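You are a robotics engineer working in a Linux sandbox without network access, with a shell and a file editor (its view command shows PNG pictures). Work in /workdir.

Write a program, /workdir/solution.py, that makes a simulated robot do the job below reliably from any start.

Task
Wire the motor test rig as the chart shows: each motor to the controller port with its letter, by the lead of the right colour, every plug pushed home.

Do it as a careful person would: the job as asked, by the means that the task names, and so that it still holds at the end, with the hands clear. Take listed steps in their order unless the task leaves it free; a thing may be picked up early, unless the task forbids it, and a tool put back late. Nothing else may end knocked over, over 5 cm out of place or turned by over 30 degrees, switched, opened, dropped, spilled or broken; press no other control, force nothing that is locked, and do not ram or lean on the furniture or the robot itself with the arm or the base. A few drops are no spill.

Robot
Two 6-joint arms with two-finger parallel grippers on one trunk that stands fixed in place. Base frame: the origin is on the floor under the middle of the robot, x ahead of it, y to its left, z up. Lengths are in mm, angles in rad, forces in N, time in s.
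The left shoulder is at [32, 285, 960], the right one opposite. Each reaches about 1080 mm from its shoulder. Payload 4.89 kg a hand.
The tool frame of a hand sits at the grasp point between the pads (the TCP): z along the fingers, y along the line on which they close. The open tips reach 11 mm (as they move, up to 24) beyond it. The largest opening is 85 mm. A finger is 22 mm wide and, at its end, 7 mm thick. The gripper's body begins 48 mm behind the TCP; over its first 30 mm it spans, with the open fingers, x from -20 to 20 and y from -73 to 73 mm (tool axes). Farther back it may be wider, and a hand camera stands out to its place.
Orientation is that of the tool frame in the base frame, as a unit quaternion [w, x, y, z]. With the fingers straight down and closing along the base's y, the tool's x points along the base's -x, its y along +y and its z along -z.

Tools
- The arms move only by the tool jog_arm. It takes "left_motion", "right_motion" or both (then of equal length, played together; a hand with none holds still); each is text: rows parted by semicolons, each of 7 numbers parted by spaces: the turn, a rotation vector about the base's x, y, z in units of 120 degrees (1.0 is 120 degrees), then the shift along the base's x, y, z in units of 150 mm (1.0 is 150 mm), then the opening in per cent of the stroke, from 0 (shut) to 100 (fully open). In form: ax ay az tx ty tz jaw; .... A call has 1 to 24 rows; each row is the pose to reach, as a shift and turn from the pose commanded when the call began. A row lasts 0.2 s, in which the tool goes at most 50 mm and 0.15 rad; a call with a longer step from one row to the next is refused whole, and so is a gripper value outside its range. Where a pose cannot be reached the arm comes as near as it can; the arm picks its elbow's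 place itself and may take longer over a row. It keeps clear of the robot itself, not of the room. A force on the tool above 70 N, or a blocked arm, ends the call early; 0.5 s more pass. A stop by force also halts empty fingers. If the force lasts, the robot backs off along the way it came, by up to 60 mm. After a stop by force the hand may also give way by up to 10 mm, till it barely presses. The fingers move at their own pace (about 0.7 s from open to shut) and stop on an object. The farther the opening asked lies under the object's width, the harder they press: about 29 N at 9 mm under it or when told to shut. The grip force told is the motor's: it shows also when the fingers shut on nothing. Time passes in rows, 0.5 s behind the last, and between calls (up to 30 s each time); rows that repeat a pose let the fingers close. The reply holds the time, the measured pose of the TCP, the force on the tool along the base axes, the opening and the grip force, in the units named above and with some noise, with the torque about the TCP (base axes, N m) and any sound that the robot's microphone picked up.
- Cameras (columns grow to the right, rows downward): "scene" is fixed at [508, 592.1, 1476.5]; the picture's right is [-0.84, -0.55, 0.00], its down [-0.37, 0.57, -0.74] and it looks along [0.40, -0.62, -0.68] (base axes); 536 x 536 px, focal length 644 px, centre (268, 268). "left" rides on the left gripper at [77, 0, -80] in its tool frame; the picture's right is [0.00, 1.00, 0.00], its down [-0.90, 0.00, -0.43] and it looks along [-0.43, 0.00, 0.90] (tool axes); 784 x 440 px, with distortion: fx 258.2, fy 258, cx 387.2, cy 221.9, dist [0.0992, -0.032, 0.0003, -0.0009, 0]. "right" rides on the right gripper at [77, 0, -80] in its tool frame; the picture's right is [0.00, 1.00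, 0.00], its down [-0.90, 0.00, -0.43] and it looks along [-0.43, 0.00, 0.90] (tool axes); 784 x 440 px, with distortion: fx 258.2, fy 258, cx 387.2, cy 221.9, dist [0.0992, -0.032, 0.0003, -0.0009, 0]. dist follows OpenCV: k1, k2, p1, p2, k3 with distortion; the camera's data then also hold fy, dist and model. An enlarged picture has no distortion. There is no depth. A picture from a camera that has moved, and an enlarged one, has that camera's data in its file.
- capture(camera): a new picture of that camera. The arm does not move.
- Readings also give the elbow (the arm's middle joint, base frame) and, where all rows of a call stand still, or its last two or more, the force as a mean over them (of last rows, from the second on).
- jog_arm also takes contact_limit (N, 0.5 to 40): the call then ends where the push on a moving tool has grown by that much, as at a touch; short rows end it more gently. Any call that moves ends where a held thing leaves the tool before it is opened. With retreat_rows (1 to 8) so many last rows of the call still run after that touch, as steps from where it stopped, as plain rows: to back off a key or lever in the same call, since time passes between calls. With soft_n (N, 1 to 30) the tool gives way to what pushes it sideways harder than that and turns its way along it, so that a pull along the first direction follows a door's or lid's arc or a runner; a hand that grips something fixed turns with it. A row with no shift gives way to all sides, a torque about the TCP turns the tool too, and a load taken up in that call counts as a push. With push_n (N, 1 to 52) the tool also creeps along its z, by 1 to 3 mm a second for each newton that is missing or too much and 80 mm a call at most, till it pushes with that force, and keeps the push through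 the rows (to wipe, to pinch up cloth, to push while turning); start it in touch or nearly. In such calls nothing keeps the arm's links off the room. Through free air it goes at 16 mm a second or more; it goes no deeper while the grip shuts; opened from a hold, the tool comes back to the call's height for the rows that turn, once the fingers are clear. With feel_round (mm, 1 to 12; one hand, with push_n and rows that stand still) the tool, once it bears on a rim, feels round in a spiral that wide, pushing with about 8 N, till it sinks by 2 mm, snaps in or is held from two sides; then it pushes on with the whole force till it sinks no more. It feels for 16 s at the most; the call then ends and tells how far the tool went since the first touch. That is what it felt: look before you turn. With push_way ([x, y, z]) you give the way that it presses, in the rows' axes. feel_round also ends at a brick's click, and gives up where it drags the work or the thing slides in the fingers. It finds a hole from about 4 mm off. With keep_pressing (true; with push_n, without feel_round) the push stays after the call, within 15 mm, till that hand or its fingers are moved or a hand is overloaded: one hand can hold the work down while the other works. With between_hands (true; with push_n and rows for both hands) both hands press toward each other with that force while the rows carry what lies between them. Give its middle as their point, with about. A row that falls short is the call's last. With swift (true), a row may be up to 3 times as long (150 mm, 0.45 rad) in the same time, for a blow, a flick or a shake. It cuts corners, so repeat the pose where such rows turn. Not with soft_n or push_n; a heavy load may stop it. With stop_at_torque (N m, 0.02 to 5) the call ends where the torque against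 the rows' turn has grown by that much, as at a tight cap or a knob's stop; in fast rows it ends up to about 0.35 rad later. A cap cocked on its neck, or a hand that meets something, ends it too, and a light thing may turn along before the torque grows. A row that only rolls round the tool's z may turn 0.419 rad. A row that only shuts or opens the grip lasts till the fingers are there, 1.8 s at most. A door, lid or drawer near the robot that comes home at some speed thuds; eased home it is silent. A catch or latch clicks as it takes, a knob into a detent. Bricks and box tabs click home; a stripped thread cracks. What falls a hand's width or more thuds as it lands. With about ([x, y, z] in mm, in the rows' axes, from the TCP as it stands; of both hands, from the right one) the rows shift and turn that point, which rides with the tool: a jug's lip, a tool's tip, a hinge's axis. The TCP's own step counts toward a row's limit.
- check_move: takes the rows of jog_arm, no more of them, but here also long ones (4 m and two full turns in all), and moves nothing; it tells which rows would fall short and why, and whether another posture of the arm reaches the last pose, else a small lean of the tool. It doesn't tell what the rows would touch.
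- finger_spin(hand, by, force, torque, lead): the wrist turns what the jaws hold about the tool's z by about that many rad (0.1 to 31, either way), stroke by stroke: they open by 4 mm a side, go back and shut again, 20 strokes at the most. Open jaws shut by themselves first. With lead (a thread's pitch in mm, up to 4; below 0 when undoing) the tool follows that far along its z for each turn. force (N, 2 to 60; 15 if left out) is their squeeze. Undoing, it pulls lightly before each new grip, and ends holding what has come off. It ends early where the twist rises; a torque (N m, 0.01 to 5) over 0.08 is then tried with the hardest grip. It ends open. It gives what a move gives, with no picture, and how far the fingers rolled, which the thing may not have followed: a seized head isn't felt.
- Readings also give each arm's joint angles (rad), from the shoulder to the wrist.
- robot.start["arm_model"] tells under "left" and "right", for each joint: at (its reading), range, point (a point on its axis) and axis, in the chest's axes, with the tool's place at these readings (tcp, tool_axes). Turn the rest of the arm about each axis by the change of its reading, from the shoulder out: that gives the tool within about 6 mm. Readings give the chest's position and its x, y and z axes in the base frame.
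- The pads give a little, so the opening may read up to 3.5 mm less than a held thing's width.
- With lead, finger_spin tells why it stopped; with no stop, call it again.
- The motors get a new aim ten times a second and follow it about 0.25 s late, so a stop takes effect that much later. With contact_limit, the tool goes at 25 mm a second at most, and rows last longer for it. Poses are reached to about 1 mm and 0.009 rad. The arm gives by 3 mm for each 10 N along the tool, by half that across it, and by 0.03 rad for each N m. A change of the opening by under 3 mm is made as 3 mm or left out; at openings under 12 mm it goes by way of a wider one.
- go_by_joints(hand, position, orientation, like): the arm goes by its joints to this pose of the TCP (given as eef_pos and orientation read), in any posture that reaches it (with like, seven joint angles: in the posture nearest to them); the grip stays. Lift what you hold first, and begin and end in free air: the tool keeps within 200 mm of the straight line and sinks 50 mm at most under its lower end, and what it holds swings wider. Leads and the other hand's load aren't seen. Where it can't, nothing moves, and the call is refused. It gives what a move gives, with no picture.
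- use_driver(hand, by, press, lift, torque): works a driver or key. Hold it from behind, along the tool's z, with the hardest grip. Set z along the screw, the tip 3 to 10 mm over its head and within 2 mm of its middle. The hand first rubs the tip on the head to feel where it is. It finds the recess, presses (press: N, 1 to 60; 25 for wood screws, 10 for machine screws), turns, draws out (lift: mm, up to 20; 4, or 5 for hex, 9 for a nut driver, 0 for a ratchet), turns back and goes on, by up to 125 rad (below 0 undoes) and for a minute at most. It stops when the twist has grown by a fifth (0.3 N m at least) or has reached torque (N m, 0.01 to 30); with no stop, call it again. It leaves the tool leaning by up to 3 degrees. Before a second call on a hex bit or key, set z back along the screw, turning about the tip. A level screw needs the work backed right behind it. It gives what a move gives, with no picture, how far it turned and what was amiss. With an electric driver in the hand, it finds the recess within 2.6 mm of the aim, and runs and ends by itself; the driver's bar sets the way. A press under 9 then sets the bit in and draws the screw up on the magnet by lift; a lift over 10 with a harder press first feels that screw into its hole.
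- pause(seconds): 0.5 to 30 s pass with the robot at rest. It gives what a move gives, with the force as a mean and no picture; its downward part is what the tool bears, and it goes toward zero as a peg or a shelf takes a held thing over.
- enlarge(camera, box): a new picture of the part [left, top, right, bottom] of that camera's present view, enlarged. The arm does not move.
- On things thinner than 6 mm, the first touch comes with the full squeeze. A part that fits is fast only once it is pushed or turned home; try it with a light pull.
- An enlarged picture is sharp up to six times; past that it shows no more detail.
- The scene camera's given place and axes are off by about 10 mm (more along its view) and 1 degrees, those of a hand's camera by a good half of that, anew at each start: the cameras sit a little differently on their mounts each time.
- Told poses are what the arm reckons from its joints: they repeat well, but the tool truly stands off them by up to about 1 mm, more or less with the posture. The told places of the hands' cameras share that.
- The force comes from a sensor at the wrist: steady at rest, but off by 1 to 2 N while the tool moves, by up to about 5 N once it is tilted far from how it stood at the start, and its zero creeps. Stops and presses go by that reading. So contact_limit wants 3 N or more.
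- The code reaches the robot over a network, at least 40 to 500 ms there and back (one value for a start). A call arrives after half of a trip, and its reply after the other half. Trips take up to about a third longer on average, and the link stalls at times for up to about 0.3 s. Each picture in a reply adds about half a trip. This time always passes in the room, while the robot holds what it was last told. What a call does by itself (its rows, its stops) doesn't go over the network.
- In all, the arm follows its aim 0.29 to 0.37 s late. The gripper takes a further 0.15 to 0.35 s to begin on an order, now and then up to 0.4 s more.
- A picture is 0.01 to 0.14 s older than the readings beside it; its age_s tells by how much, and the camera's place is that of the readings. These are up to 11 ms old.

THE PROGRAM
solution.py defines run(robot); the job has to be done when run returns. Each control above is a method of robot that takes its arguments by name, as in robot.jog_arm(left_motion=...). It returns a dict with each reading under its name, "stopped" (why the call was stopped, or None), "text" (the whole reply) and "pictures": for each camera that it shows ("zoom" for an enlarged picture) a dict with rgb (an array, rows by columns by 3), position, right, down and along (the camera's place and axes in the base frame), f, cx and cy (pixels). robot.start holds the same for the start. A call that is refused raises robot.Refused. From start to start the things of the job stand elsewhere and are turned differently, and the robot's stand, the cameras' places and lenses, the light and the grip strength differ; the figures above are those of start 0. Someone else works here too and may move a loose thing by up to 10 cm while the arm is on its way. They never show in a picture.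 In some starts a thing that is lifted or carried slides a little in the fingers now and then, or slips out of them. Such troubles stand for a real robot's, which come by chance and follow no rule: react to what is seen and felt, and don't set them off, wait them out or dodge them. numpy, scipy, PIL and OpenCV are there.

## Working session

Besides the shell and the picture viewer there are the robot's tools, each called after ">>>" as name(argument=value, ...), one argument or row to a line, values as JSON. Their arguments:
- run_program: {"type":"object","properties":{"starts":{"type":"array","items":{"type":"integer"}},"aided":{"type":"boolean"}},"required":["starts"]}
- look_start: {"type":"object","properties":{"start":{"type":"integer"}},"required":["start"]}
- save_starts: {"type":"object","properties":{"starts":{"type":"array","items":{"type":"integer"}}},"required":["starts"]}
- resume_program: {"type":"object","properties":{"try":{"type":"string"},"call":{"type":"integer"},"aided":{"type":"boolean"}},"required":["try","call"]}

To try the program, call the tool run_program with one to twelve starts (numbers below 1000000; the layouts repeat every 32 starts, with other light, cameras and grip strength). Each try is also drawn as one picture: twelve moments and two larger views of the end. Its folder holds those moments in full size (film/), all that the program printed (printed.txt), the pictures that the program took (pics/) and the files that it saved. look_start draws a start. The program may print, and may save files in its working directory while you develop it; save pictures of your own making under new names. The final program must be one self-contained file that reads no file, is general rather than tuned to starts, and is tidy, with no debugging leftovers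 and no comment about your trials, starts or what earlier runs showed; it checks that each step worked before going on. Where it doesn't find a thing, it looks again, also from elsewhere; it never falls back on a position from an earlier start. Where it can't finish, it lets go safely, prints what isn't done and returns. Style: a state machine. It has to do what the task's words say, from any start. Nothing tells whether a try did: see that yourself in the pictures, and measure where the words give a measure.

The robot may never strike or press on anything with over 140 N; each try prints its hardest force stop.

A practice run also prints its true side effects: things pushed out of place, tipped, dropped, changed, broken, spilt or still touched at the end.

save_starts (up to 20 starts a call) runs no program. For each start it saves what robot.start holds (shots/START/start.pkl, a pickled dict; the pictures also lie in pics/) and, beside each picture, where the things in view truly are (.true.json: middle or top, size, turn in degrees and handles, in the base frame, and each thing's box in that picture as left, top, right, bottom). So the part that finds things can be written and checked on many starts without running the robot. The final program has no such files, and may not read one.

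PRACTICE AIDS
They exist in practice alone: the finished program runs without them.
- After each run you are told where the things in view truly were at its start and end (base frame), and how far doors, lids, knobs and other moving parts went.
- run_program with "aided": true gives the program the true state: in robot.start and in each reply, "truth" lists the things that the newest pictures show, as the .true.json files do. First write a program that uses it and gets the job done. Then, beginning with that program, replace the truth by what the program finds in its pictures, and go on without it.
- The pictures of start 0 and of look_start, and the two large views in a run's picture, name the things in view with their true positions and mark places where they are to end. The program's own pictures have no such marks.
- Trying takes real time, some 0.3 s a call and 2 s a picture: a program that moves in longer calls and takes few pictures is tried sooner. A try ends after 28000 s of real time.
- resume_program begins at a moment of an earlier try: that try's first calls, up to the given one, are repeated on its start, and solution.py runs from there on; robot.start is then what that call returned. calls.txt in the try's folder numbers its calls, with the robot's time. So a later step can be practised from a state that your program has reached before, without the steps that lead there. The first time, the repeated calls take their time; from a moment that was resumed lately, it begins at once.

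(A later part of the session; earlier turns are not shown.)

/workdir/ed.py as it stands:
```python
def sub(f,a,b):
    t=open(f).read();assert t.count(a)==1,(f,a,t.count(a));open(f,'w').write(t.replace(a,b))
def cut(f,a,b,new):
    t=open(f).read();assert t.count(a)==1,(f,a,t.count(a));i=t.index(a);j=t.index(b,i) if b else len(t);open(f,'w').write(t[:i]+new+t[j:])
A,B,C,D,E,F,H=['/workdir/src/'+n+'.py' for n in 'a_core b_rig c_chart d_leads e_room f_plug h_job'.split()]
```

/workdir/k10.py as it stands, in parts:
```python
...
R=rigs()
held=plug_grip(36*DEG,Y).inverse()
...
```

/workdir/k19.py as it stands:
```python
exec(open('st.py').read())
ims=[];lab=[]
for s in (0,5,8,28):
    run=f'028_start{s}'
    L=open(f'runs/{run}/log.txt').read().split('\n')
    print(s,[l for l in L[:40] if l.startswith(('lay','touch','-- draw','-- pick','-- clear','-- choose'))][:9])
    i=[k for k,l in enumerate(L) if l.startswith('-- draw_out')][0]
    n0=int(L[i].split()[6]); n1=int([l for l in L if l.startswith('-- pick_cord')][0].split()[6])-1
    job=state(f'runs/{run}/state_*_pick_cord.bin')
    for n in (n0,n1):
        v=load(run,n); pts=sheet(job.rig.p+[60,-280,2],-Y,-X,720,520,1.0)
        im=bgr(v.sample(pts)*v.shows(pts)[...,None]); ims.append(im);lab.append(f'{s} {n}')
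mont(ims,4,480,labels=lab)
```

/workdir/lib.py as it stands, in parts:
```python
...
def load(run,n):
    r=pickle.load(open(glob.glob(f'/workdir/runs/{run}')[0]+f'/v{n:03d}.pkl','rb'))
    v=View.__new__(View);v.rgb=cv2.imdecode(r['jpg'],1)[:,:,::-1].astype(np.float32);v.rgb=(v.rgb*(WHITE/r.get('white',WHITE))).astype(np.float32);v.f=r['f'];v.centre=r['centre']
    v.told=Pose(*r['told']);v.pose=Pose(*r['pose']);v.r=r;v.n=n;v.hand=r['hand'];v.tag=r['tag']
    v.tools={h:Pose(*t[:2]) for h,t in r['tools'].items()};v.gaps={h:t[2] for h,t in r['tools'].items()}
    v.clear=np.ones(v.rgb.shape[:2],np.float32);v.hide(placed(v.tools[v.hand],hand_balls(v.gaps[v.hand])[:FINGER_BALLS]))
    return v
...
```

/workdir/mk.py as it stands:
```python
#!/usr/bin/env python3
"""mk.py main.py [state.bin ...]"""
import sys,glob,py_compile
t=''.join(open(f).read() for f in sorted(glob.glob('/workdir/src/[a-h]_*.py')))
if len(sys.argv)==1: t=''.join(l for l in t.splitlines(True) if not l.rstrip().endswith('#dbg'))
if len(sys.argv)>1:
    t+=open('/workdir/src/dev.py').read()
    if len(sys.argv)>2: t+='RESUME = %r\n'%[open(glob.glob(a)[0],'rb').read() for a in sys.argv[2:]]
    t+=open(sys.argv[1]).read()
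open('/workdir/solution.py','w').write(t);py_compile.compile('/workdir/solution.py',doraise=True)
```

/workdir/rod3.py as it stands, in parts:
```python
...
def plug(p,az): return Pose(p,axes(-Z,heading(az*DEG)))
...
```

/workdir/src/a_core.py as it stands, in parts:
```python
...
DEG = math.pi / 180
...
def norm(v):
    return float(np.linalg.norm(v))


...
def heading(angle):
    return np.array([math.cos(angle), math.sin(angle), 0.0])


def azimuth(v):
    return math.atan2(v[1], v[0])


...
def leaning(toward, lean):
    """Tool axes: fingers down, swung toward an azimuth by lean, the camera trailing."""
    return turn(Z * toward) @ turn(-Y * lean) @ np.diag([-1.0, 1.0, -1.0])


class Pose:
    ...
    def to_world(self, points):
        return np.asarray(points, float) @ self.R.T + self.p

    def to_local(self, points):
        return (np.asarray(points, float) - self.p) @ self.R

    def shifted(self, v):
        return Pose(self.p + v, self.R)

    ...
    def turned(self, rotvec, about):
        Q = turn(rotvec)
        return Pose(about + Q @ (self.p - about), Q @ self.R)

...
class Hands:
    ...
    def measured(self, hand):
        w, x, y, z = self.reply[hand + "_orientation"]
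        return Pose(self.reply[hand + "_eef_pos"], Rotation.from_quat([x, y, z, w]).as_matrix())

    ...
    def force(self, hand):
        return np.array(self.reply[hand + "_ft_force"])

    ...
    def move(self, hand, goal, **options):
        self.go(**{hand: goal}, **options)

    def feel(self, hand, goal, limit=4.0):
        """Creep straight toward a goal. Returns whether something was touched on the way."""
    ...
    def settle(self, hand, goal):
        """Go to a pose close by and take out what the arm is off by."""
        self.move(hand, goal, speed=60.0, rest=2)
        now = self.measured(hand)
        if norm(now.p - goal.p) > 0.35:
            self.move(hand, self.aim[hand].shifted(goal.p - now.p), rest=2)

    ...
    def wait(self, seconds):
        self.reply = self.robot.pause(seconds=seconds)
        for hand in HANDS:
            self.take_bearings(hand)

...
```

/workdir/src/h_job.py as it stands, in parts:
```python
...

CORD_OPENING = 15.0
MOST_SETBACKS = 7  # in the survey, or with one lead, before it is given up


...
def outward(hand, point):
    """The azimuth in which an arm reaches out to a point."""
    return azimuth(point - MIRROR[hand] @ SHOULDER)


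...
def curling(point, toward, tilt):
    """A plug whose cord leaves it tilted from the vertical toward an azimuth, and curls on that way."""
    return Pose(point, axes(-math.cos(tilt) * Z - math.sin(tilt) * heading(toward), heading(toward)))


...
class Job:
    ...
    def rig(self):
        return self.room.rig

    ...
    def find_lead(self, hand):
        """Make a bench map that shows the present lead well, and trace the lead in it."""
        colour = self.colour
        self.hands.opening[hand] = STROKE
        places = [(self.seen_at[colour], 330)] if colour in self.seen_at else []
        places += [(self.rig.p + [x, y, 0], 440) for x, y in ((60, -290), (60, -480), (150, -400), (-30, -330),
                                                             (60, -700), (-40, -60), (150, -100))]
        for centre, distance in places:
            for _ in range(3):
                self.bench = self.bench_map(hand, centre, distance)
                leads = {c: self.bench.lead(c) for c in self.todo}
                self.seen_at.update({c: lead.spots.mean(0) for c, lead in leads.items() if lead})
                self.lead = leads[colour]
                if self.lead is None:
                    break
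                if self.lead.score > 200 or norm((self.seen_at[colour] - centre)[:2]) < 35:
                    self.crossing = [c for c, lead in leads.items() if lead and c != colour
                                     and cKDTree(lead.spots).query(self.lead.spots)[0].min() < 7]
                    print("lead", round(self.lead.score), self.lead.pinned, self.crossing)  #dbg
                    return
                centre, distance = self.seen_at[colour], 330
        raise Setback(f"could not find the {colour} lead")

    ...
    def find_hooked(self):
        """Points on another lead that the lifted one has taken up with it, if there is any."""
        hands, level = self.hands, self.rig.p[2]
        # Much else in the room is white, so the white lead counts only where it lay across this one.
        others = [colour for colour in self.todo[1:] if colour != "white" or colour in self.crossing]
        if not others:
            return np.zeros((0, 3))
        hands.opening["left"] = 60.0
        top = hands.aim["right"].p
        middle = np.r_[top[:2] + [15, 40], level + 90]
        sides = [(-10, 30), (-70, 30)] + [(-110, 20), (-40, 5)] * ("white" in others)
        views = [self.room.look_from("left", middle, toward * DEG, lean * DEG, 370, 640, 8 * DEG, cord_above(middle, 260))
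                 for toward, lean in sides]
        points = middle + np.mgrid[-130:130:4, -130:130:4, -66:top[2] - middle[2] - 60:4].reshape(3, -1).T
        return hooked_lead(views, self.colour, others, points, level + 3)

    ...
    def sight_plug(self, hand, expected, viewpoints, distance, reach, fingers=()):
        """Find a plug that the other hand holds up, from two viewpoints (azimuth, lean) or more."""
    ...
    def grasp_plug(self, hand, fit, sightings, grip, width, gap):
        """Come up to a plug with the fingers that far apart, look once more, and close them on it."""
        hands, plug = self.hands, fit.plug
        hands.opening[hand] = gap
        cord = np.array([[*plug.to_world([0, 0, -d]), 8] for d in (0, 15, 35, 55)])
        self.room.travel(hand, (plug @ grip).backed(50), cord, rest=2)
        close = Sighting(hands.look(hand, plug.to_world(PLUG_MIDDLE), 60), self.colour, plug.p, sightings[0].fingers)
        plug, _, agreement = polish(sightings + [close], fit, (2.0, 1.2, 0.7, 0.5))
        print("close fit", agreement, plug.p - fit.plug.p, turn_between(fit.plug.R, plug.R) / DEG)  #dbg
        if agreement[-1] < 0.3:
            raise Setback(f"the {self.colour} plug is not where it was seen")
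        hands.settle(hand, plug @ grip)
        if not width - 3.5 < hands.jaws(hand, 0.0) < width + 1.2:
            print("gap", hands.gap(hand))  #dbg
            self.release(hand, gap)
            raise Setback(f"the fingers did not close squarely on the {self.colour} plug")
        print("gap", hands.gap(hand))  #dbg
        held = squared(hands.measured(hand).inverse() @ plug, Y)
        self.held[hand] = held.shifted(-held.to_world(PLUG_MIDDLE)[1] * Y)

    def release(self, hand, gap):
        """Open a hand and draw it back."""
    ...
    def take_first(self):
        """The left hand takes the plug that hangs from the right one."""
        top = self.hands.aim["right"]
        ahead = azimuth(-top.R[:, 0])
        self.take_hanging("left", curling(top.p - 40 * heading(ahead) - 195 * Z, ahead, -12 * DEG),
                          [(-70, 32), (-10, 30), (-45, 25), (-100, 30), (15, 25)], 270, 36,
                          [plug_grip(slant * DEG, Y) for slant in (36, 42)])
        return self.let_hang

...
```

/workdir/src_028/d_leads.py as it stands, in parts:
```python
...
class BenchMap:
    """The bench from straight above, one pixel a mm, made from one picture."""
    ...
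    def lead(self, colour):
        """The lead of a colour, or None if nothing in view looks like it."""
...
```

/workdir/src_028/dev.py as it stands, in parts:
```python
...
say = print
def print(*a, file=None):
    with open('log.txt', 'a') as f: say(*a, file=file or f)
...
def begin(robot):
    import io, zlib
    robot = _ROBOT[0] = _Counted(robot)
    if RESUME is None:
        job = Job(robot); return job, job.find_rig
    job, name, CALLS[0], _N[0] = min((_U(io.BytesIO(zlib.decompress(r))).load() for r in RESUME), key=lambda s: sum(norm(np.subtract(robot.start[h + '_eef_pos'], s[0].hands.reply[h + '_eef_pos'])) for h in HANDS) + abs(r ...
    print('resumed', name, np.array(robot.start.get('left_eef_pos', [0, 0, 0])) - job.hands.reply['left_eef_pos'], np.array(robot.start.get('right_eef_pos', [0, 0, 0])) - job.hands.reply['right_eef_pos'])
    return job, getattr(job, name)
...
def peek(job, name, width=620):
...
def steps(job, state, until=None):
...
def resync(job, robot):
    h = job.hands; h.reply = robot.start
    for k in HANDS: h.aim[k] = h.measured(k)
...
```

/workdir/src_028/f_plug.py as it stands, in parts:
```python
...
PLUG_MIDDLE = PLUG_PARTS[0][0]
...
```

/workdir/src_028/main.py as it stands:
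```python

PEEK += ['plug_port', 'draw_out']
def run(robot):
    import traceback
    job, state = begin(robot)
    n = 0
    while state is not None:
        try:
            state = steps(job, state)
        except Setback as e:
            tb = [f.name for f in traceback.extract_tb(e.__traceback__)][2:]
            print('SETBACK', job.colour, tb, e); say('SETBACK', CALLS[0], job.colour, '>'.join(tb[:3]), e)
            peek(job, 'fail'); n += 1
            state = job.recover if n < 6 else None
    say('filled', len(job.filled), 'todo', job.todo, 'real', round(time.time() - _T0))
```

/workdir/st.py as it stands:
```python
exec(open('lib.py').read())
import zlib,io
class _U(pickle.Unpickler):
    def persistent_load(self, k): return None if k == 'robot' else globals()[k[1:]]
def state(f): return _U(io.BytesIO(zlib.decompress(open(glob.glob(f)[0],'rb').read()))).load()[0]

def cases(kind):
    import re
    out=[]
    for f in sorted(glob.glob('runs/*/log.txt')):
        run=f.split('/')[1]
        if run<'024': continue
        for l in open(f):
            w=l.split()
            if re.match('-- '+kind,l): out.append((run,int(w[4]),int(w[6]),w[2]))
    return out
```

View /workdir/v/a.jpg

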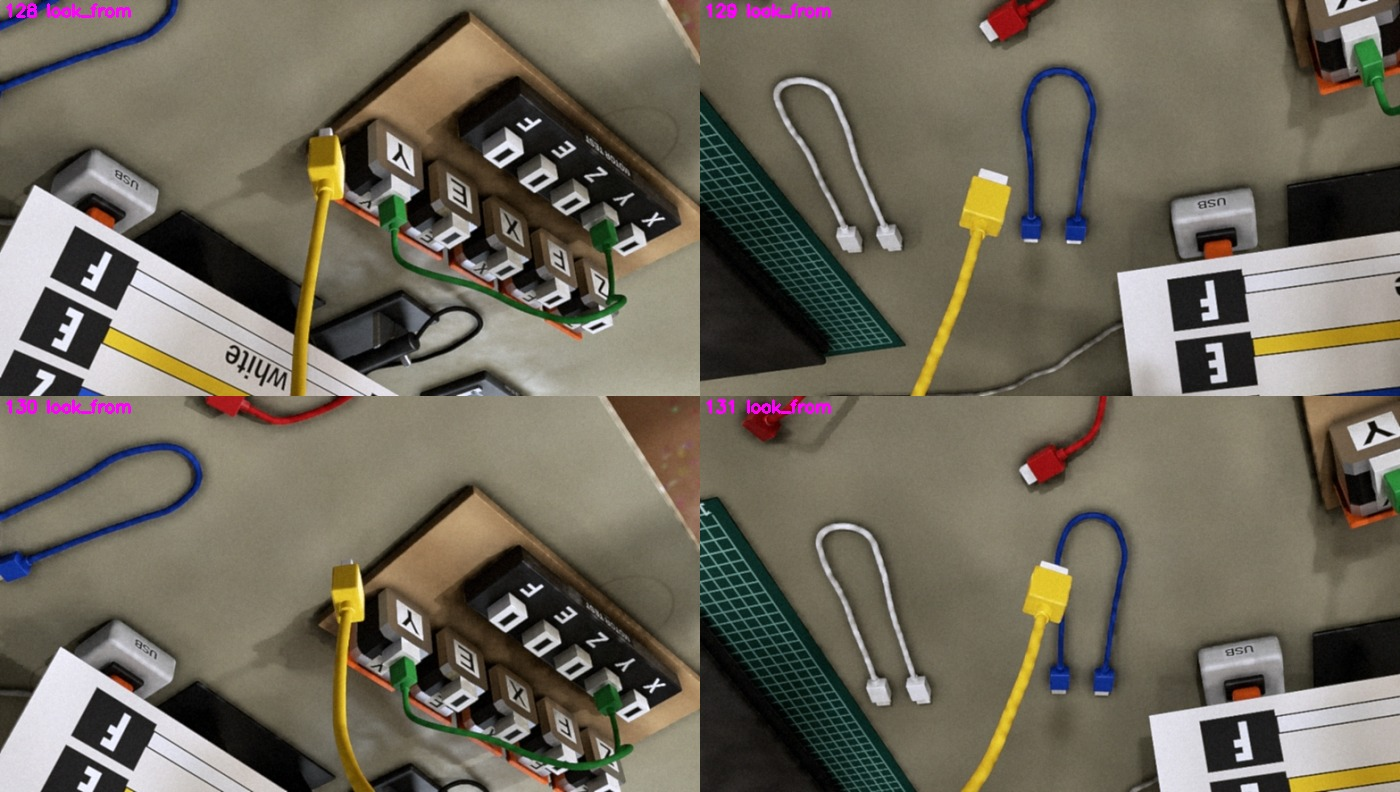

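```bash
cd /workdir && grep -l "^swing" runs/*/log.txt | while read f; do echo "== $f"; grep -B2 -A2 "^swing" $f | grep -v "^plug fit" | cut -c1-150 | head -8; done | head -70; echo; python3 - <<'E'
import glob,re
out={'take_first':[], 'pinch_second':[]}
for f in sorted(glob.glob('/workdir/runs/02[5-8]*/log.txt')):
    st=None
    for l in open(f):
        if l.startswith('--'): st=l.split()[1]; first=True
        m=re.match(r'plug p=\[(.*?)\] tilt=(\S+).*wide_az=(\S+)',l)
        if m and st in out and first: out[st].append((round(float(m[3])),round(float(m[2])))); first=False
for k,v in out.items(): print(k,sorted(v))
E
```

```text
== runs/028_start18/log.txt
plug p=[-13.48  -9.68   5.18] tilt=18.1 nose=[-0.27 -0.15 -0.95] wide_az=-106.1
swing (0, array([-50,   0,   0]))
plug p=[47.34 -1.04 -0.56] tilt=11.5 nose=[ 0.09 -0.18 -0.98] wide_az=-109.8
== runs/028_start20/log.txt
plug p=[-15.3  -19.68   4.2 ] tilt=4.8 nose=[ 0.03  0.08 -1.  ] wide_az=56.5
swing (30, array([0, 0, 0]))
plug p=[ 0.07  0.08 -0.27] tilt=5.0 nose=[ 0.02  0.08 -1.  ] wide_az=56.3
swing (30, array([0, 0, 0]))
plug p=[ 0.9   0.36 -0.26] tilt=3.9 nose=[-0.04  0.05 -1.  ] wide_az=113.8
== runs/028_start8/log.txt
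plug p=[ -8.87 -20.91   6.67] tilt=9.6 nose=[ 0.09  0.14 -0.99] wide_az=60.6
swing (-30, array([0, 0, 0]))
plug p=[ 0.38  0.02 -0.19] tilt=9.4 nose=[ 0.09  0.14 -0.99] wide_az=60.5
swing (30, array([0, 0, 0]))
plug p=[-0.41 -0.08  0.6 ] tilt=9.4 nose=[ 0.06  0.15 -0.99] wide_az=60.4
swing (-30, array([0, 0, 0]))
SETBACK yellow ['pinch_second', 'take_hanging'] the yellow plug does not hang so that it can be taken

take_first [(-135, 55), (-121, 26), (-118, 32), (-107, 23), (-106, 11), (-106, 18), (-105, 9), (-105, 9), (-105, 15), (-103, 26), (-102, 13), (-101, 18), (-96, 14), (-59, 13), (-51, 28)]
pinch_second [(-32, 11), (-23, 11), (-23, 28), (-20, 12), (-19, 3), (-13, 1), (0, 11), (10, 4), (21, 14), (56, 5), (61, 10)]
```

```bash
cd /workdir && ls runs/028_start4/state_0* | tr '\n' ' '; cat > src/probe12.py <<'E'

def run(robot):
    job, state = begin(robot)
    hands, room = job.hands, job.room
    top = hands.aim["left"] @ job.held["left"]
    toward = azimuth(top.R[:, 0])
    exp = curling(top.p + 65 * heading(toward) - 235 * Z, toward + math.pi, -8 * DEG)
    def tr(tag):
        t = job.hands.robot.capture(camera='scene').get('truth') or []
        say(tag, [(x['centre'], x.get('yaw'), x.get('tilt')) for x in (t['things'] if isinstance(t, dict) else t) if x['name'] == job.colour + ' plug'])
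    tr('start')
    p = exp.p
    for spin, lift in ((30, 0), (0, 20), (-30, 20), (-30, 20), (30, 8), (30, 0), (0, 0)):
        goal = hands.aim['left'].turned(Z * spin * DEG, p)
        if lift: hands.move('left', goal.shifted(lift * Z), speed=120.0)
        hands.move('left', goal, speed=120.0 if not lift else 60.0)
        hands.wait(2.0)
        tr((spin, lift))
E
./mk.py src/probe12.py 'runs/028_start4/state_0*_pinch_second.bin'
```

```text
runs/028_start4/state_000_find_rig.bin runs/028_start4/state_002_measure_rig.bin runs/028_start4/state_018_study_chart.bin runs/028_start4/state_020_clear_rig.bin runs/028_start4/state_025_choose_lead.bin runs/028_start4/state_027_pick_cord.bin runs/028_start4/state_034_lift_lead.bin runs/028_start4/state_035_unhook.bin runs/028_start4/state_039_take_first.bin runs/028_start4/state_049_let_hang.bin runs/028_start4/state_053_pinch_second.bin runs/028_start4/state_063_plug_motor.bin runs/028_start4/state_074_recover.bin runs/028_start4/state_077_recover.bin runs/028_start4/state_082_let_hang.bin runs/028_start4/state_083_pinch_second.bin runs/028_start4/state_094_plug_motor.bin 
```

>>> resume_program(
  try="028_start4",
  call=53,
  aided=true,
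)

```text
start 4: the program ran to its end; ended at 149 s after 26 calls; force stops 0; side effects: mr green lead out is still touched; picture: runs/040_start4/film.png
truly, at the start (base frame, mm): red lead middle [830.0, 54.0, 752.0]; red plug middle [918.0, 74.0, 755.0], turned 11.0 degrees; red plug middle [923.0, 41.0, 755.0], turned 12.0 degrees; green lead middle [747.0, 23.0, 752.0]; green plug middle [840.0, 20.0, 755.0], turned -17.0 degrees; green plug middle [833.0, -13.0, 755.0], turned -4.0 degrees; blue lead middle [697.0, -82.0, 752.0]; blue plug middle [782.0, -43.0, 755.0], turned 15.0 degrees; blue plug middle [790.0, -76.0, 755.0], turned 18.0 degrees; yellow lead middle [829.0, -109.0, 752.0]; yellow plug middle [917.0, -78.0, 755.0], turned 13.0 degrees; yellow plug middle [922.0, -112.0, 755.0], turned 7.0 degrees; white lead middle [826.0, -190.0, 752.0]; white plug middle [917.0, -170.0, 755.0], turned -5.0 degrees; white plug middle [918.0, -204.0, 755.0], turned 8.0 degrees; motor test rig middle [791.0, 292.0, 783.0], turned -86.0 degrees
truly, at the end (base frame, mm): red lead middle [830.0, 54.0, 752.0]; red plug middle [918.0, 74.0, 755.0], turned 11.0 degrees; red plug middle [923.0, 41.0, 755.0], turned 12.0 degrees; green lead middle [732.0, 41.0, 1103.0]; green plug middle [810.0, 39.0, 1181.0], turned 88.0 degrees; green plug middle [748.0, 35.0, 953.0], turned 68.0 degrees; blue lead middle [697.0, -82.0, 752.0]; blue plug middle [782.0, -43.0, 755.0], turned 15.0 degrees; blue plug middle [790.0, -76.0, 755.0], turned 18.0 degrees; yellow lead middle [829.0, -109.0, 752.0]; yellow plug middle [917.0, -78.0, 755.0], turned 13.0 degrees; yellow plug middle [922.0, -112.0, 755.0], turned 7.0 degrees; white lead middle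 [826.0, -190.0, 752.0]; white plug middle [917.0, -170.0, 755.0], turned -5.0 degrees; white plug middle [918.0, -204.0, 755.0], turned 8.0 degrees; wiring chart middle [1030.0, 220.0, 919.0], turned -90.0 degrees
start [([800.0, 9.0, 1181.0], 58.0, 49), ([729.0, 54.0, 955.0], 68.0, 9)]
(30, 0) [([810.0, 39.0, 1181.0], 87.0, 49), ([751.0, 39.0, 952.0], 98.0, 11)]
(0, 20) [([810.0, 39.0, 1181.0], 87.0, 49), ([751.0, 38.0, 971.0], 98.0, 11)]
(-30, 20) [([800.0, 9.0, 1181.0], 58.0, 49), ([749.0, 36.0, 972.0], 68.0, 11)]
(-30, 20) [([777.0, -13.0, 1182.0], 28.0, 49), ([746.0, 37.0, 973.0], 39.0, 11)]
(30, 8) [([800.0, 9.0, 1181.0], 58.0, 49), ([748.0, 35.0, 953.0], 68.0, 11)]
(30, 0) [([810.0, 39.0, 1181.0], 88.0, 50), ([748.0, 35.0, 953.0], 68.0, 11)]
(0, 0) [([810.0, 39.0, 1181.0], 88.0, 50), ([748.0, 35.0, 953.0], 68.0, 11)]
```

```bash
cd /workdir && cat > e2.py <<'E'
from ed import *
sub(H,'''        for _ in range(3):
            fit, sightings = self.sight_plug(hand, expected, viewpoints, distance, reach)
''','''        for _ in range(3):
            tru(self, "before draw")  #dbg
            # A plug at rest may hang askew; drawn up a little, it falls into line under its cord.
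            for _ in range(2):
                hands.move(holder, hands.aim[holder].shifted(DRAW * Z / 2), speed=20.0, rest=2)
                tru(self, "drawn")  #dbg
            fit, sightings = self.sight_plug(hand, expected.shifted(DRAW * Z), viewpoints, distance, reach)
''')
sub(H,'''CORD_OPENING = 15.0
''','''CORD_OPENING = 15.0
DRAW = 14.0
''')
sub(H,'''        hands.settle(hand, plug @ grip)
''','''        tru(self, "near", plug)  #dbg
        hands.settle(hand, plug @ grip)
        tru(self, "round", plug)  #dbg
''')
sub(H,'''        self.held[hand] = held.shifted(-held.to_world(PLUG_MIDDLE)[1] * Y)
''','''        self.held[hand] = held.shifted(-held.to_world(PLUG_MIDDLE)[1] * Y)
        tru(self, "shut", hands.measured(hand) @ self.held[hand])  #dbg
''')
sub(H,'''-66:top[2] - middle[2] - 60:4]''','''-66:100:4]''')
t=open('src/dev.py').read()
t+='''
TRU = [False]
def tru(job, tag, plug=None):
    if not TRU[0]: return
    t = job.hands.robot.capture(camera='scene').get('truth') or []
    t = [x for x in (t['things'] if isinstance(t, dict) else t) if x['name'] == job.colour + ' plug']
    if plug is not None and t:
        x = min(t, key=lambda x: norm(x['centre'] - plug.p))
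        say(' ', tag, 'off', plug.to_local(x['centre']) - [0, 0, -5.5], x['centre'], x.get('yaw'), x.get('tilt'))
    elif t:
        x = min(t, key=lambda x: x['centre'][2]); say(' ', tag, x['centre'], x.get('yaw'), x.get('tilt'))
'''
open('src/dev.py','w').write(t)
E
python3 e2.py; cat > src/probe13.py <<'E'

def run(robot):
    job, state = begin(robot)
    job.crossing = []; TRU[0] = True
    try: steps(job, state, 'choose_lead')
    except Setback as e: say(e)
    say(''.join(l[:150].rstrip() + '\n' for l in open('log.txt') if l.startswith(('pushed', 'plug p'))))
E
./mk.py src/probe13.py 'runs/028_start4/state_035_unhook.bin'
```

```text
(no output)
```

>>> resume_program(
  try="028_start4",
  call=35,
  aided=true,
)

```text
start 4: the program ran to its end; ended at 240 s after 91 calls; force stops 0; side effects: none; picture: runs/041_start4/film.png
truly, at the start (base frame, mm): red lead middle [830.0, 54.0, 752.0]; red plug middle [918.0, 74.0, 755.0], turned 11.0 degrees; red plug middle [923.0, 41.0, 755.0], turned 12.0 degrees; green lead middle [747.0, 23.0, 752.0]; green plug middle [840.0, 20.0, 755.0], turned -17.0 degrees; green plug middle [833.0, -13.0, 755.0], turned -4.0 degrees; blue lead middle [697.0, -82.0, 752.0]; blue plug middle [782.0, -43.0, 755.0], turned 15.0 degrees; blue plug middle [790.0, -76.0, 755.0], turned 18.0 degrees; yellow lead middle [829.0, -109.0, 752.0]; yellow plug middle [917.0, -78.0, 755.0], turned 13.0 degrees; yellow plug middle [922.0, -112.0, 755.0], turned 7.0 degrees; white lead middle [826.0, -190.0, 752.0]; white plug middle [917.0, -170.0, 755.0], turned -5.0 degrees; white plug middle [918.0, -204.0, 755.0], turned 8.0 degrees; motor test rig middle [791.0, 292.0, 783.0], turned -86.0 degrees
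truly, at the end (base frame, mm): red lead middle [830.0, 54.0, 752.0]; red plug middle [918.0, 74.0, 755.0], turned 11.0 degrees; red plug middle [923.0, 41.0, 755.0], turned 12.0 degrees; green lead middle [763.0, 249.0, 885.0]; green plug middle [822.0, 180.0, 822.0], turned 93.0 degrees; green plug middle [752.0, 326.0, 798.0], turned 94.0 degrees; blue lead middle [697.0, -82.0, 752.0]; blue plug middle [782.0, -43.0, 755.0], turned 15.0 degrees; blue plug middle [790.0, -76.0, 755.0], turned 18.0 degrees; yellow lead middle [829.0, -109.0, 752.0]; yellow plug middle [917.0, -78.0, 755.0], turned 13.0 degrees; yellow plug middle [922.0, -112.0, 755.0], turned 7.0 degrees; white lead middle [826.0, -190.0, 752.0]; white plug middle [917.0, -170.0, 755.0], turned -5.0 degrees; white plug middle [918.0, -204.0, 755.0], turned 8.0 degrees; motor test rig middle [791.0, 292.0, 783.0], turned -86.0 degrees
  before draw [798.0, -48.0, 863.0] 164.0 11
  drawn [798.0, -47.0, 870.0] 164.0 11
  drawn [798.0, -47.0, 877.0] 164.0 11
  near off [0.01 0.47 1.43] [798.0, -48.0, 877.0] 164.0 11
  round off [-0.54 -1.44  1.26] [800.0, -48.0, 877.0] 161.0 11
  shut off [-0.43 -2.4   1.17] [801.0, -48.0, 877.0] 163.0 11
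  before draw [735.0, 72.0, 954.0] 68.0 13
  drawn [760.0, 32.0, 961.0] 69.0 15
  drawn [748.0, 39.0, 967.0] 69.0 11
  near off [-0.47 -0.58  0.01] [748.0, 39.0, 967.0] 69.0 11
  round off [-0.47 -0.58  0.01] [748.0, 39.0, 967.0] 69.0 11
  shut off [ 0.13 -0.58  0.01] [748.0, 39.0, 967.0] 69.0 11
  near off [ 0.4  -0.3   0.75] [700.0, 62.0, 859.0] 80.0 9
  round off [ 0.4  -0.3   0.75] [700.0, 62.0, 859.0] 80.0 9
  shut off [0.41 0.2  0.75] [700.0, 62.0, 859.0] 80.0 9
plug p=[ 17.9   -7.8  -45.27] tilt=11.3 nose=[-0.08 -0.18 -0.98] wide_az=-106.0
plug p=[ 0.13 -3.74  4.43] tilt=11.2 nose=[ 0.19  0.03 -0.98] wide_az=-22.0
pushed 12 {} [-0.63 -0.06  7.27] [-2.3 -1.4 15.5] []
pushed 22 {} [-0.62  0.05  7.19] [-4.9 -1.9 21.8] []
pushed 3 {} [-0.62 -0.07  7.25] [ 0.7 -1.8  2.2] []
pushed 10 {'feel_round': 5} [0.9  3.29 5.18] [ 0.  -1.7  0.8] ['the left tool went since the first touch: [1.6, 3.8, -2.2]', 'stopped in row 3 (left h
pushed 14 {} [0.61 3.3  4.3 ] [-4.5 -2.5 14.4] []
pushed 23 {} [0.55 3.17 0.41] [-5.1 -3.1 16.8] ['heard: snap']
pushed 1 {} [  60.59 -146.93   24.37] [-0.1 -2.6  2.3] []
plug p=[-0.37 -0.21  0.84] tilt=9.5 nose=[-0.08 -0.15 -0.99] wide_az=-11.5
pushed 12 {} [-0.64  0.35  6.54] [-4.1 -1.9 14.5] []
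pushed 22 {} [-0.81  0.36  6.49] [-5.9 -2.6 20.6] []
pushed 30 {} [-1.02  0.27  0.51] [-2.6 -1.2 16. ] ['heard: snap']
pushed 1 {} [-0.91  0.4   0.49] [-4.  -3.1  1.5] []
```

```bash
cd /workdir && python3 - <<'E'
from ed import *
sub(H,'for slant in (36, 42)])','for slant in (42, 37)])')
E
python3 k19.py
```

```text
0 ['-- clear_rig None call 20 pic 10 t 35.5', '-- draw_out red call 24 pic 12 t 41.1', 'touch 1.6132270973174627 lean 10.000000000000012 [ 117.32 -166.48    2.  ]', 'lay [ -44.8  -210.62  295.13] [ -81.44 -450.08   40.13] 51.760757', '-- clear_rig red call 58 pic 22 t 113.8', '-- draw_out green call 62 pic 24 t 120.9', 'touch 1.7863619538908324 lean 0.0 [ 151.77 -183.19    2.  ]', 'lay [  78.54 -195.03  294.23] [ 127.13 -432.36   39.23] 55.91974', '-- clear_rig green call 95 pic 34 t 192.0']
5 ['-- clear_rig None call 20 pic 10 t 33.9', '-- draw_out red call 24 pic 12 t 39.2', 'touch 1.7439401694306298 lean 10.000000000000012 [139.87 -94.68   2.  ]', 'lay [   4.02 -240.31  294.23] [  51.42 -477.88   39.23] 62.183052', '-- clear_rig red call 58 pic 22 t 112.0', '-- choose_lead red call 63 pic 24 t 121.4', '-- pick_cord green call 65 pic 25 t 124.1', 'touch 2.862832243145931 lean 19.999999999999993 [ 181.05 -193.08    2.  ]']
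8 ['-- clear_rig None call 20 pic 10 t 34.2', '-- draw_out red call 24 pic 12 t 40.1', 'touch 0.8990120139546889 lean 0.0 [ 124.93 -149.31    2.  ]', 'lay [ -63.09 -214.3   294.25] [-118.01 -450.24   39.25] 6.5', '-- clear_rig red call 58 pic 22 t 113.6', '-- choose_lead red call 63 pic 24 t 123.8', '-- pick_cord green call 65 pic 25 t 126.8', 'touch 2.3055222158097877 lean 0.0 [  66.8  -214.81    2.  ]']
28 ['-- clear_rig None call 20 pic 10 t 36.2', '-- draw_out red call 24 pic 12 t 42.6', 'touch 1.745239460051721 lean 0.0 [ 107.05 -190.26    2.  ]', 'lay [  16.48 -298.32  294.23] [   9.71 -540.48   39.23] 57.351345', '-- clear_rig red call 58 pic 22 t 115.8', '-- choose_lead red call 63 pic 24 t 126.4', '-- pick_cord green call 65 pic 25 t 129.4', 'touch 1.6072142568780237 lean 0.0 [  42.51 -295.27    2.  ]']
```

View /workdir/v/a.jpg

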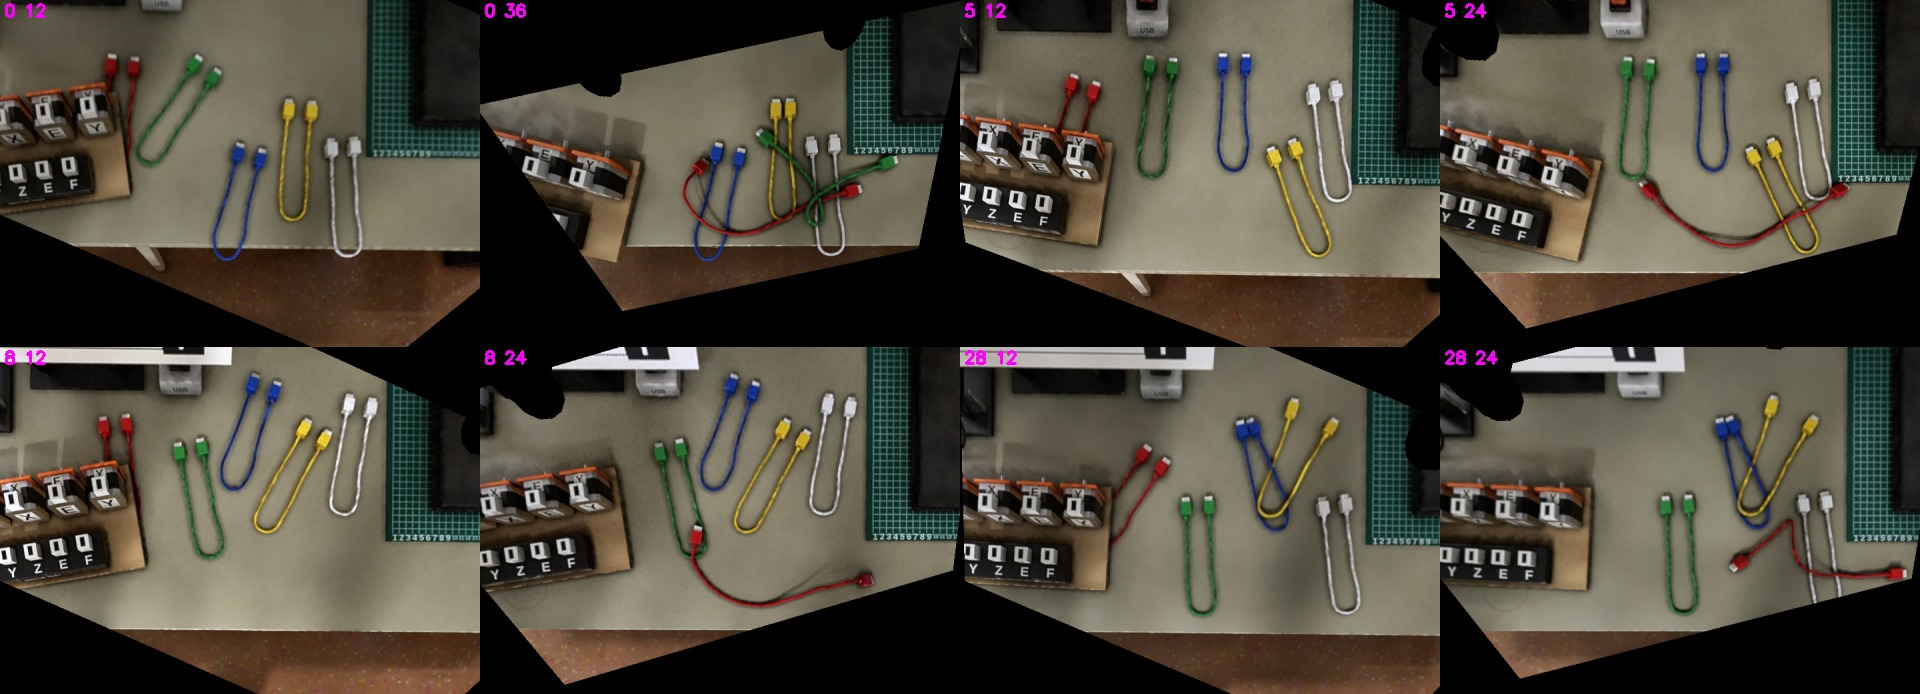

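```bash
cd /workdir && cat > k23.py <<'E'
exec(open('st.py').read())
import json
for d in sorted(glob.glob('runs/02[78]_*')):
    run=d.split('/')[1]; s=int(run.split('start')[1])
    L=[l.split() for l in open(d+'/log.txt') if l.startswith('-- clear_rig')]
    if not L: continue
    th=[]
    for cam in ('scene','left','right'):
        t=json.load(open(f'shots/{s}/pics/000_{cam}.true.json'));th+=t['things'] if isinstance(t,dict) else t
    top=[x['foot_top_z'] for x in th if x['name']=='motor test rig'][:1]
    for w in L[:2]:
        n=int(w[6]); job=state(f'{d}/state_{int(w[4]):03d}_clear_rig.bin'); out=[]
        for k,c in enumerate(([130,-170,0],[30,-200,0])):
            b=BenchMap(load(run,n+k),job.rig.to_world(c),job.rig,job.room.chart)
            out.append({c:(l.pinned,round(l.score),len(l.spots)) for c in ('red','green') for l in [b.lead(c)] if l})
        print(run,top,out)
E
python3 k23.py
```

```text
027_start10 [[750.0, 816.0]] [{'green': (False, 48, 107)}, {'red': (False, 52, 149), 'green': (False, 241, 333)}]
027_start11 [[750.0, 816.0]] [{'green': (False, 43, 119)}, {'red': (False, 58, 146), 'green': (False, 246, 345)}]
027_start12 [[750.0, 816.0]] [{'red': (False, 278, 318), 'green': (False, 234, 333)}, {'red': (False, 271, 327), 'green': (False, 234, 334)}]
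027_start15 [[750.0, 818.0]] [{'red': (True, 153, 188), 'green': (False, 254, 323)}, {'red': (True, 112, 164), 'green': (False, 261, 342)}]
027_start15 [[750.0, 818.0]] [{'red': (False, -16, 73), 'green': (False, 222, 352)}, {'red': (False, 196, 269), 'green': (False, 217, 353)}]
027_start20 [[750.0, 816.0]] [{'green': (False, 239, 347)}, {'red': (False, 12, 113), 'green': (False, 234, 352)}]
027_start28 [[750.0, 818.0]] [{'red': (True, 192, 199), 'green': (False, 29, 112)}, {'red': (True, 176, 201), 'green': (False, 255, 313)}]
027_start28 [[750.0, 818.0]] [{'green': (False, 12, 98)}, {'red': (False, 265, 322), 'green': (False, 258, 294)}]
027_start3 [[750.0, 816.0]] [{'red': (False, 228, 253), 'green': (False, 163, 190)}, {'red': (False, 251, 303), 'green': (False, 156, 187)}]
027_start7 [[750.0, 817.0]] [{'green': (False, 64, 141)}, {'red': (True, 261, 292), 'green': (False, 238, 340)}]
027_start7 [[750.0, 817.0]] [{'green': (False, 66, 140)}, {'red': (False, 134, 193), 'green': (False, 241, 342)}]
027_start8 [[750.0, 818.0]] [{'red': (True, 55, 73), 'green': (False, 270, 330)}, {'red': (True, 112, 139), 'green': (False, 249, 322)}]
027_start8 [[750.0, 818.0]] [{'green': (False, 116, 183)}, {'red': (False, 273, 340), 'green': (False, 121, 180)}]
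027_start9 [[750.0, 816.0]] [{'red': (False, 51, 128), 'green': (False, 93, 127)}, {'red': (False, 250, 309), 'green': (False, 244, 226)}]
028_start0 [[750.0, 818.0]] [{'red': (True, 53, 72), 'green': (False, 250, 364)}, {'red': (True, 82, 115), 'green': (False, 246, 366)}]
028_start0 [[750.0, 818.0]] [{'red': (False, 202, 185), 'green': (True, 261, 328)}, {'red': (False, 191, 187), 'green': (True, 247, 325)}]
028_start10 [[750.0, 816.0]] [{'green': (False, 52, 113)}, {'red': (False, 51, 145), 'green': (False, 237, 337)}]
028_start10 [[750.0, 816.0]] [{'green': (False, -10, 80)}, {'red': (False, 64, 157), 'green': (False, 218, 354)}]
028_start18 [[750.0, 816.0]] [{'green': (False, 235, 316)}, {'red': (False, 273, 330), 'green': (False, 215, 320)}]
028_start19 [[750.0, 816.0]] [{'red': (False, 82, 153), 'green': (False, 8, 71)}, {'red': (False, 239, 319), 'green': (False, 232, 317)}]
028_start19 [[750.0, 816.0]] [{'red': (False, 74, 149), 'green': (False, 20, 77)}, {'red': (False, 238, 318), 'green': (False, 122, 181)}]
028_start20 [[750.0, 816.0]] [{'green': (False, 243, 353)}, {'red': (False, 24, 115), 'green': (False, 236, 351)}]
028_start20 [[750.0, 816.0]] [{}, {'red': (False, -1, 84), 'green': (False, 6, 88)}]
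028_start27 [[750.0, 816.0]] [{'green': (False, 53, 129)}, {'green': (False, 249, 310)}]
028_start27 [[750.0, 816.0]] [{}, {}]
028_start28 [[750.0, 818.0]] [{'red': (True, 195, 201), 'green': (False, 23, 110)}, {'red': (True, 174, 203), 'green': (False, 256, 322)}]
028_start28 [[750.0, 818.0]] [{'red': (False, 24, 103), 'green': (False, 24, 110)}, {'red': (False, 160, 189), 'green': (False, 254, 321)}]
028_start3 [[750.0, 816.0]] [{'red': (False, 224, 250), 'green': (False, 244, 333)}, {'red': (False, 250, 300), 'green': (False, 151, 190)}]
028_start3 [[750.0, 816.0]] [{'red': (False, 265, 301), 'green': (False, 259, 314)}, {'red': (False, 257, 300), 'green': (False, 251, 312)}]
028_start4 [[750.0, 816.0]] [{'red': (False, 273, 315), 'green': (False, -4, 79)}, {'red': (False, 256, 313), 'green': (False, 254, 327)}]
028_start4 [[750.0, 816.0]] [{'red': (False, 260, 313)}, {'red': (False, 252, 317), 'green': (False, 156, 179)}]
028_start5 [[750.0, 819.0]] [{'red': (True, 44, 93), 'green': (False, 265, 327)}, {'red': (True, -2, 68), 'green': (False, 271, 324)}]
028_start5 [[750.0, 819.0]] [{'red': (False, 168, 188), 'green': (False, 268, 321)}, {'red': (False, 263, 355)}]
028_start8 [[750.0, 818.0]] [{'red': (True, 64, 75), 'green': (False, 261, 322)}, {'red': (True, 109, 139), 'green': (False, 252, 321)}]
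028_start8 [[750.0, 818.0]] [{'green': (False, 116, 179)}, {'red': (False, 193, 174), 'green': (False, 119, 170)}]
028_start9 [[750.0, 816.0]] [{'red': (False, 53, 131), 'green': (False, 93, 127)}, {'red': (False, 256, 312), 'green': (False, 241, 233)}]
028_start9 [[750.0, 816.0]] [{'red': (False, 259, 343)}, {'red': (False, 253, 337), 'green': (False, 273, 371)}]
```

```bash
cd /workdir && cat > k24.py <<'E'
exec(open('st.py').read())
for run in ('028_start0','028_start5','028_start8','028_start28','027_start15','027_start7','027_start8','027_start28'):
    print(run)
    for f in sorted(glob.glob(f'runs/{run}/state_*_clear_rig.bin'))[:3]:
        j=state(f); print('  ',f[-22:],j.rig.p,round(j.yaw/DEG,1))
E
python3 k24.py; grep "feel<draw_out" runs/028_start0/moves.txt | cut -c1-200; grep -B8 "feel<draw_out" runs/028_start0/moves.txt | cut -c1-170 | head -12
```

```text
028_start0
   tate_020_clear_rig.bin [763.7  173.42 749.74] 7.8
   tate_058_clear_rig.bin [722.96 141.9  749.61] -13.8
   tate_095_clear_rig.bin [723.   141.73 749.7 ] -13.7
028_start5
   tate_020_clear_rig.bin [818.66 237.94 749.31] -8.6
   tate_058_clear_rig.bin [812.69 229.17 748.4 ] -13.5
028_start8
   tate_020_clear_rig.bin [678.9  228.62 749.8 ] 9.7
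   tate_058_clear_rig.bin [681.59 219.46 748.59] 8.8
028_start28
   tate_020_clear_rig.bin [732.15 201.91 749.45] -3.1
   tate_058_clear_rig.bin [732.46 201.48 748.99] -2.8
   tate_149_clear_rig.bin [732.44 201.45 749.06] -2.6
027_start15
   tate_020_clear_rig.bin [769.41 160.89 749.08] -13.6
   tate_061_clear_rig.bin [765.39 160.3  747.75] -15.3
027_start7
   tate_020_clear_rig.bin [860.27 329.18 749.6 ] -3.9
   tate_060_clear_rig.bin [859.74 329.04 748.25] -4.1
027_start8
   tate_020_clear_rig.bin [678.87 228.58 749.68] 9.8
   tate_060_clear_rig.bin [681.13 220.24 748.58] 8.9
027_start28
   tate_020_clear_rig.bin [732.15 201.86 749.69] -3.2
   tate_060_clear_rig.bin [732.32 201.54 748.81] -2.5
#33 64.3 rt143 feel<draw_out<steps<run left 24 [ 958.2 -143.2  939.7] [ 957.8 -140.8  937.2] F [-1.7  6.2 -6.6] gap 3.1 {'contact_limit': 22.0}  
#71 143.0 rt343 feel<draw_out<steps<run left 24 [ 787.6 -224.1  939.6] [ 788.  -224.3  939.5] F [0.2 0.5 0.2] gap 2.9 {'contact_limit': 22.0}  
#21 38.6 rt64 go<move<travel<look_from left 10 [877.   32.8 990. ] [876.9  33.  989.8] F [ 0.2  0.  -0.3] gap 85.2   
#23 41.1 rt70 go<move<travel<look_from left 5 [814.7 -18.8 993.2] [814.5 -18.7 992.8] F [ 0.6  0.3 -0.1] gap 85.2   
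#25 44.2 rt76 go<move<travel<look_from left 8 [ 681.5  -88.5 1127.6] [ 681.8  -88.7 1127.7] F [ 0.1  0.3 -0.7] gap 85.2   
#27 48.1 rt84 go<move<travel<grip_cord left 13 [906.1  23.9 820. ] [906.2  24.3 819.9] F [ 0.  -0.2  0.2] gap 15.1   
#29 49.7 rt88 go<move<grip_cord<draw_out left 3 [906.1  23.5 786. ] [906.3  23.7 785.9] F [ 0.1 -0.3  0. ] gap 15.1   
#30 51.2 rt89 feel<grip_cord<draw_out<steps left 4 [906.1  23.5 767. ] [906.5  23.2 776.6] F [-0.2  0.2  0.4] gap 15.1 {'contact_limit': 4.0} stopped in row 4 (left hand)
#31 52.2 rt90 go<move<grip_cord<draw_out left 1 [906.5  23.2 777.3] [906.6  23.3 777.5] F [-0.3  0.3  0. ] gap 15.1   
#32 53.9 rt95 jaws<grip_cord<draw_out<steps left 3 [906.5  23.2 777.3] [906.6  23.3 777.6] F [-0.4  0.5  0.1] gap 3.1   
#33 64.3 rt143 feel<draw_out<steps<run left 24 [ 958.2 -143.2  939.7] [ 957.8 -140.8  937.2] F [-1.7  6.2 -6.6] gap 3.1 {'contact_limit': 22.0}  
--
#59 118.4 rt270 go<move<travel<look_from left 18 [803.  -52.2 993.1] [802.7 -51.8 993.5] F [-0.1  0.2 -0.7] gap 85.2   
#61 120.9 rt275 go<move<travel<look_from left 6 [698.8 -57.2 993.1] [698.5 -56.7 993.2] F [ 0.2  0.  -0.3] gap 85.2   
```

```bash
cd /workdir && cat >> src/dev.py <<'E'
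def things(job, *names):
    t = job.hands.robot.capture(camera='scene').get('truth') or []
    return [x for x in (t['things'] if isinstance(t, dict) else t) if x['name'] in names]
def rig_state(job, tag, hand='left'):
    r = job.rig; F = job.hands.force(hand) @ r.R
    t = things(job, 'motor test rig', 'red plug')
    say(tag, 'hand', r.to_local(job.hands.measured(hand).p).round(), 'F', F.round(1), *[(r.to_local(x['centre']).round(), x.get('yaw')) if 'rig' in x['name'] else r.to_local(x['centre']).round() for x in t])
E
cat > src/probe14.py <<'E'

def run(robot):
    job, state = begin(robot)
    resync(job, robot); hands = job.hands; hands.opening['left'] = 0.0
    start = hands.aim['left']
    end = Pose(job.rig.to_world([150, -340, 190]), leaning(outward('left', job.rig.to_world([150, -340, 190])), 50 * DEG))
    rig_state(job, 0)
    for s in np.linspace(0, 1, 9)[1:]:
        hands.feel('left', start.toward(end, s), 22.0); rig_state(job, s)
        if s > 0.2: peek(job, 'pull', 450)
E
./mk.py src/probe14.py 'runs/028_start0/state_024_draw_out.bin'
```

```text
(no output)
```

>>> resume_program(
  try="028_start0",
  call=32,
  aided=true,
)

```text
start 0: the program ran to its end; ended at 73 s after 25 calls; force stops 0; side effects: mr red lead is still touched; picture: runs/042_start0/film.png
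truly, at the start (base frame, mm): red lead middle [849.0, 46.0, 752.0]; red plug middle [941.0, 54.0, 755.0], turned -6.0 degrees; red plug middle [938.0, 20.0, 755.0], turned -6.0 degrees; green lead middle [857.0, -32.0, 752.0]; green plug middle [943.0, -70.0, 755.0], turned -43.0 degrees; green plug middle [924.0, -98.0, 755.0], turned -25.0 degrees; blue lead middle [720.0, -131.0, 752.0]; blue plug middle [813.0, -136.0, 755.0], turned -3.0 degrees; blue plug middle [805.0, -169.0, 755.0], turned -13.0 degrees; yellow lead middle [786.0, -221.0, 752.0]; yellow plug middle [879.0, -209.0, 755.0], turned 1.0 degrees; yellow plug middle [877.0, -243.0, 755.0], turned -5.0 degrees; white lead middle [732.0, -297.0, 752.0]; white plug middle [822.0, -273.0, 755.0], turned 4.0 degrees; white plug middle [824.0, -307.0, 755.0], turned 2.0 degrees; motor test rig middle [799.0, 178.0, 784.0], turned -82.0 degrees
truly, at the end (base frame, mm): red lead middle [926.0, -56.0, 828.0]; red plug middle [911.0, 68.0, 762.0], turned -36.0 degrees; red plug middle [991.0, -160.0, 939.0], turned 34.0 degrees; green lead middle [857.0, -32.0, 752.0]; green plug middle [943.0, -70.0, 755.0], turned 176.0 degrees; green plug middle [924.0, -98.0, 755.0], turned -11.0 degrees; blue lead middle [720.0, -131.0, 752.0]; blue plug middle [813.0, -136.0, 755.0], turned -3.0 degrees; blue plug middle [805.0, -169.0, 755.0], turned -13.0 degrees; yellow lead middle [786.0, -221.0, 752.0]; yellow plug middle [879.0, -209.0, 755.0], turned 1.0 degrees; yellow plug middle [877.0, -243.0, 755.0], turned -5.0 degrees; white lead middle [732.0, -297.0, 752.0]; white plug middle [822.0, -273.0, 755.0], turned 4.0 degrees; white plug middle [824.0, -307.0, 755.0], turned 2.0 degrees; usb stick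 middle [1050.0, -20.0, 803.0], turned -90.0 degrees
0 hand [ 121. -168.   28.] F [-0.3  0.5  0.1] [ 160. -142.    5.] [ 152. -176.    5.]
0.125 hand [ 124. -189.   48.] F [-1.2  0.9 -0.8] [ 160. -142.    5.] [ 156. -199.   27.]
0.25 hand [ 128. -210.   68.] F [-1.6  1.1 -1.1] [ 160. -142.    5.] [ 161. -223.   50.]
0.375 hand [ 131. -232.   88.] F [-1.9  2.6 -1.7] [ 160. -142.    5.] [ 164. -247.   73.]
0.5 hand [ 135. -253.  108.] F [-1.6  2.6 -2.2] [ 160. -142.    5.] [ 168. -270.   96.]
0.625 hand [ 139. -275.  128.] F [-1.5  3.3 -2.4] [ 160. -142.    5.] [ 172. -293.  119.]
0.75 hand [ 142. -296.  148.] F [-0.6  3.5 -2.8] [ 160. -140.    7.] [ 175. -317.  143.]
0.875 hand [ 147. -316.  166.] F [-1.4  6.6 -5.7] [ 156. -118.   10.] [ 178. -339.  165.]
1.0 hand [ 150. -337.  187.] F [-1.   6.3 -6.4] [ 132. -124.   12.] [ 180. -361.  189.]
```

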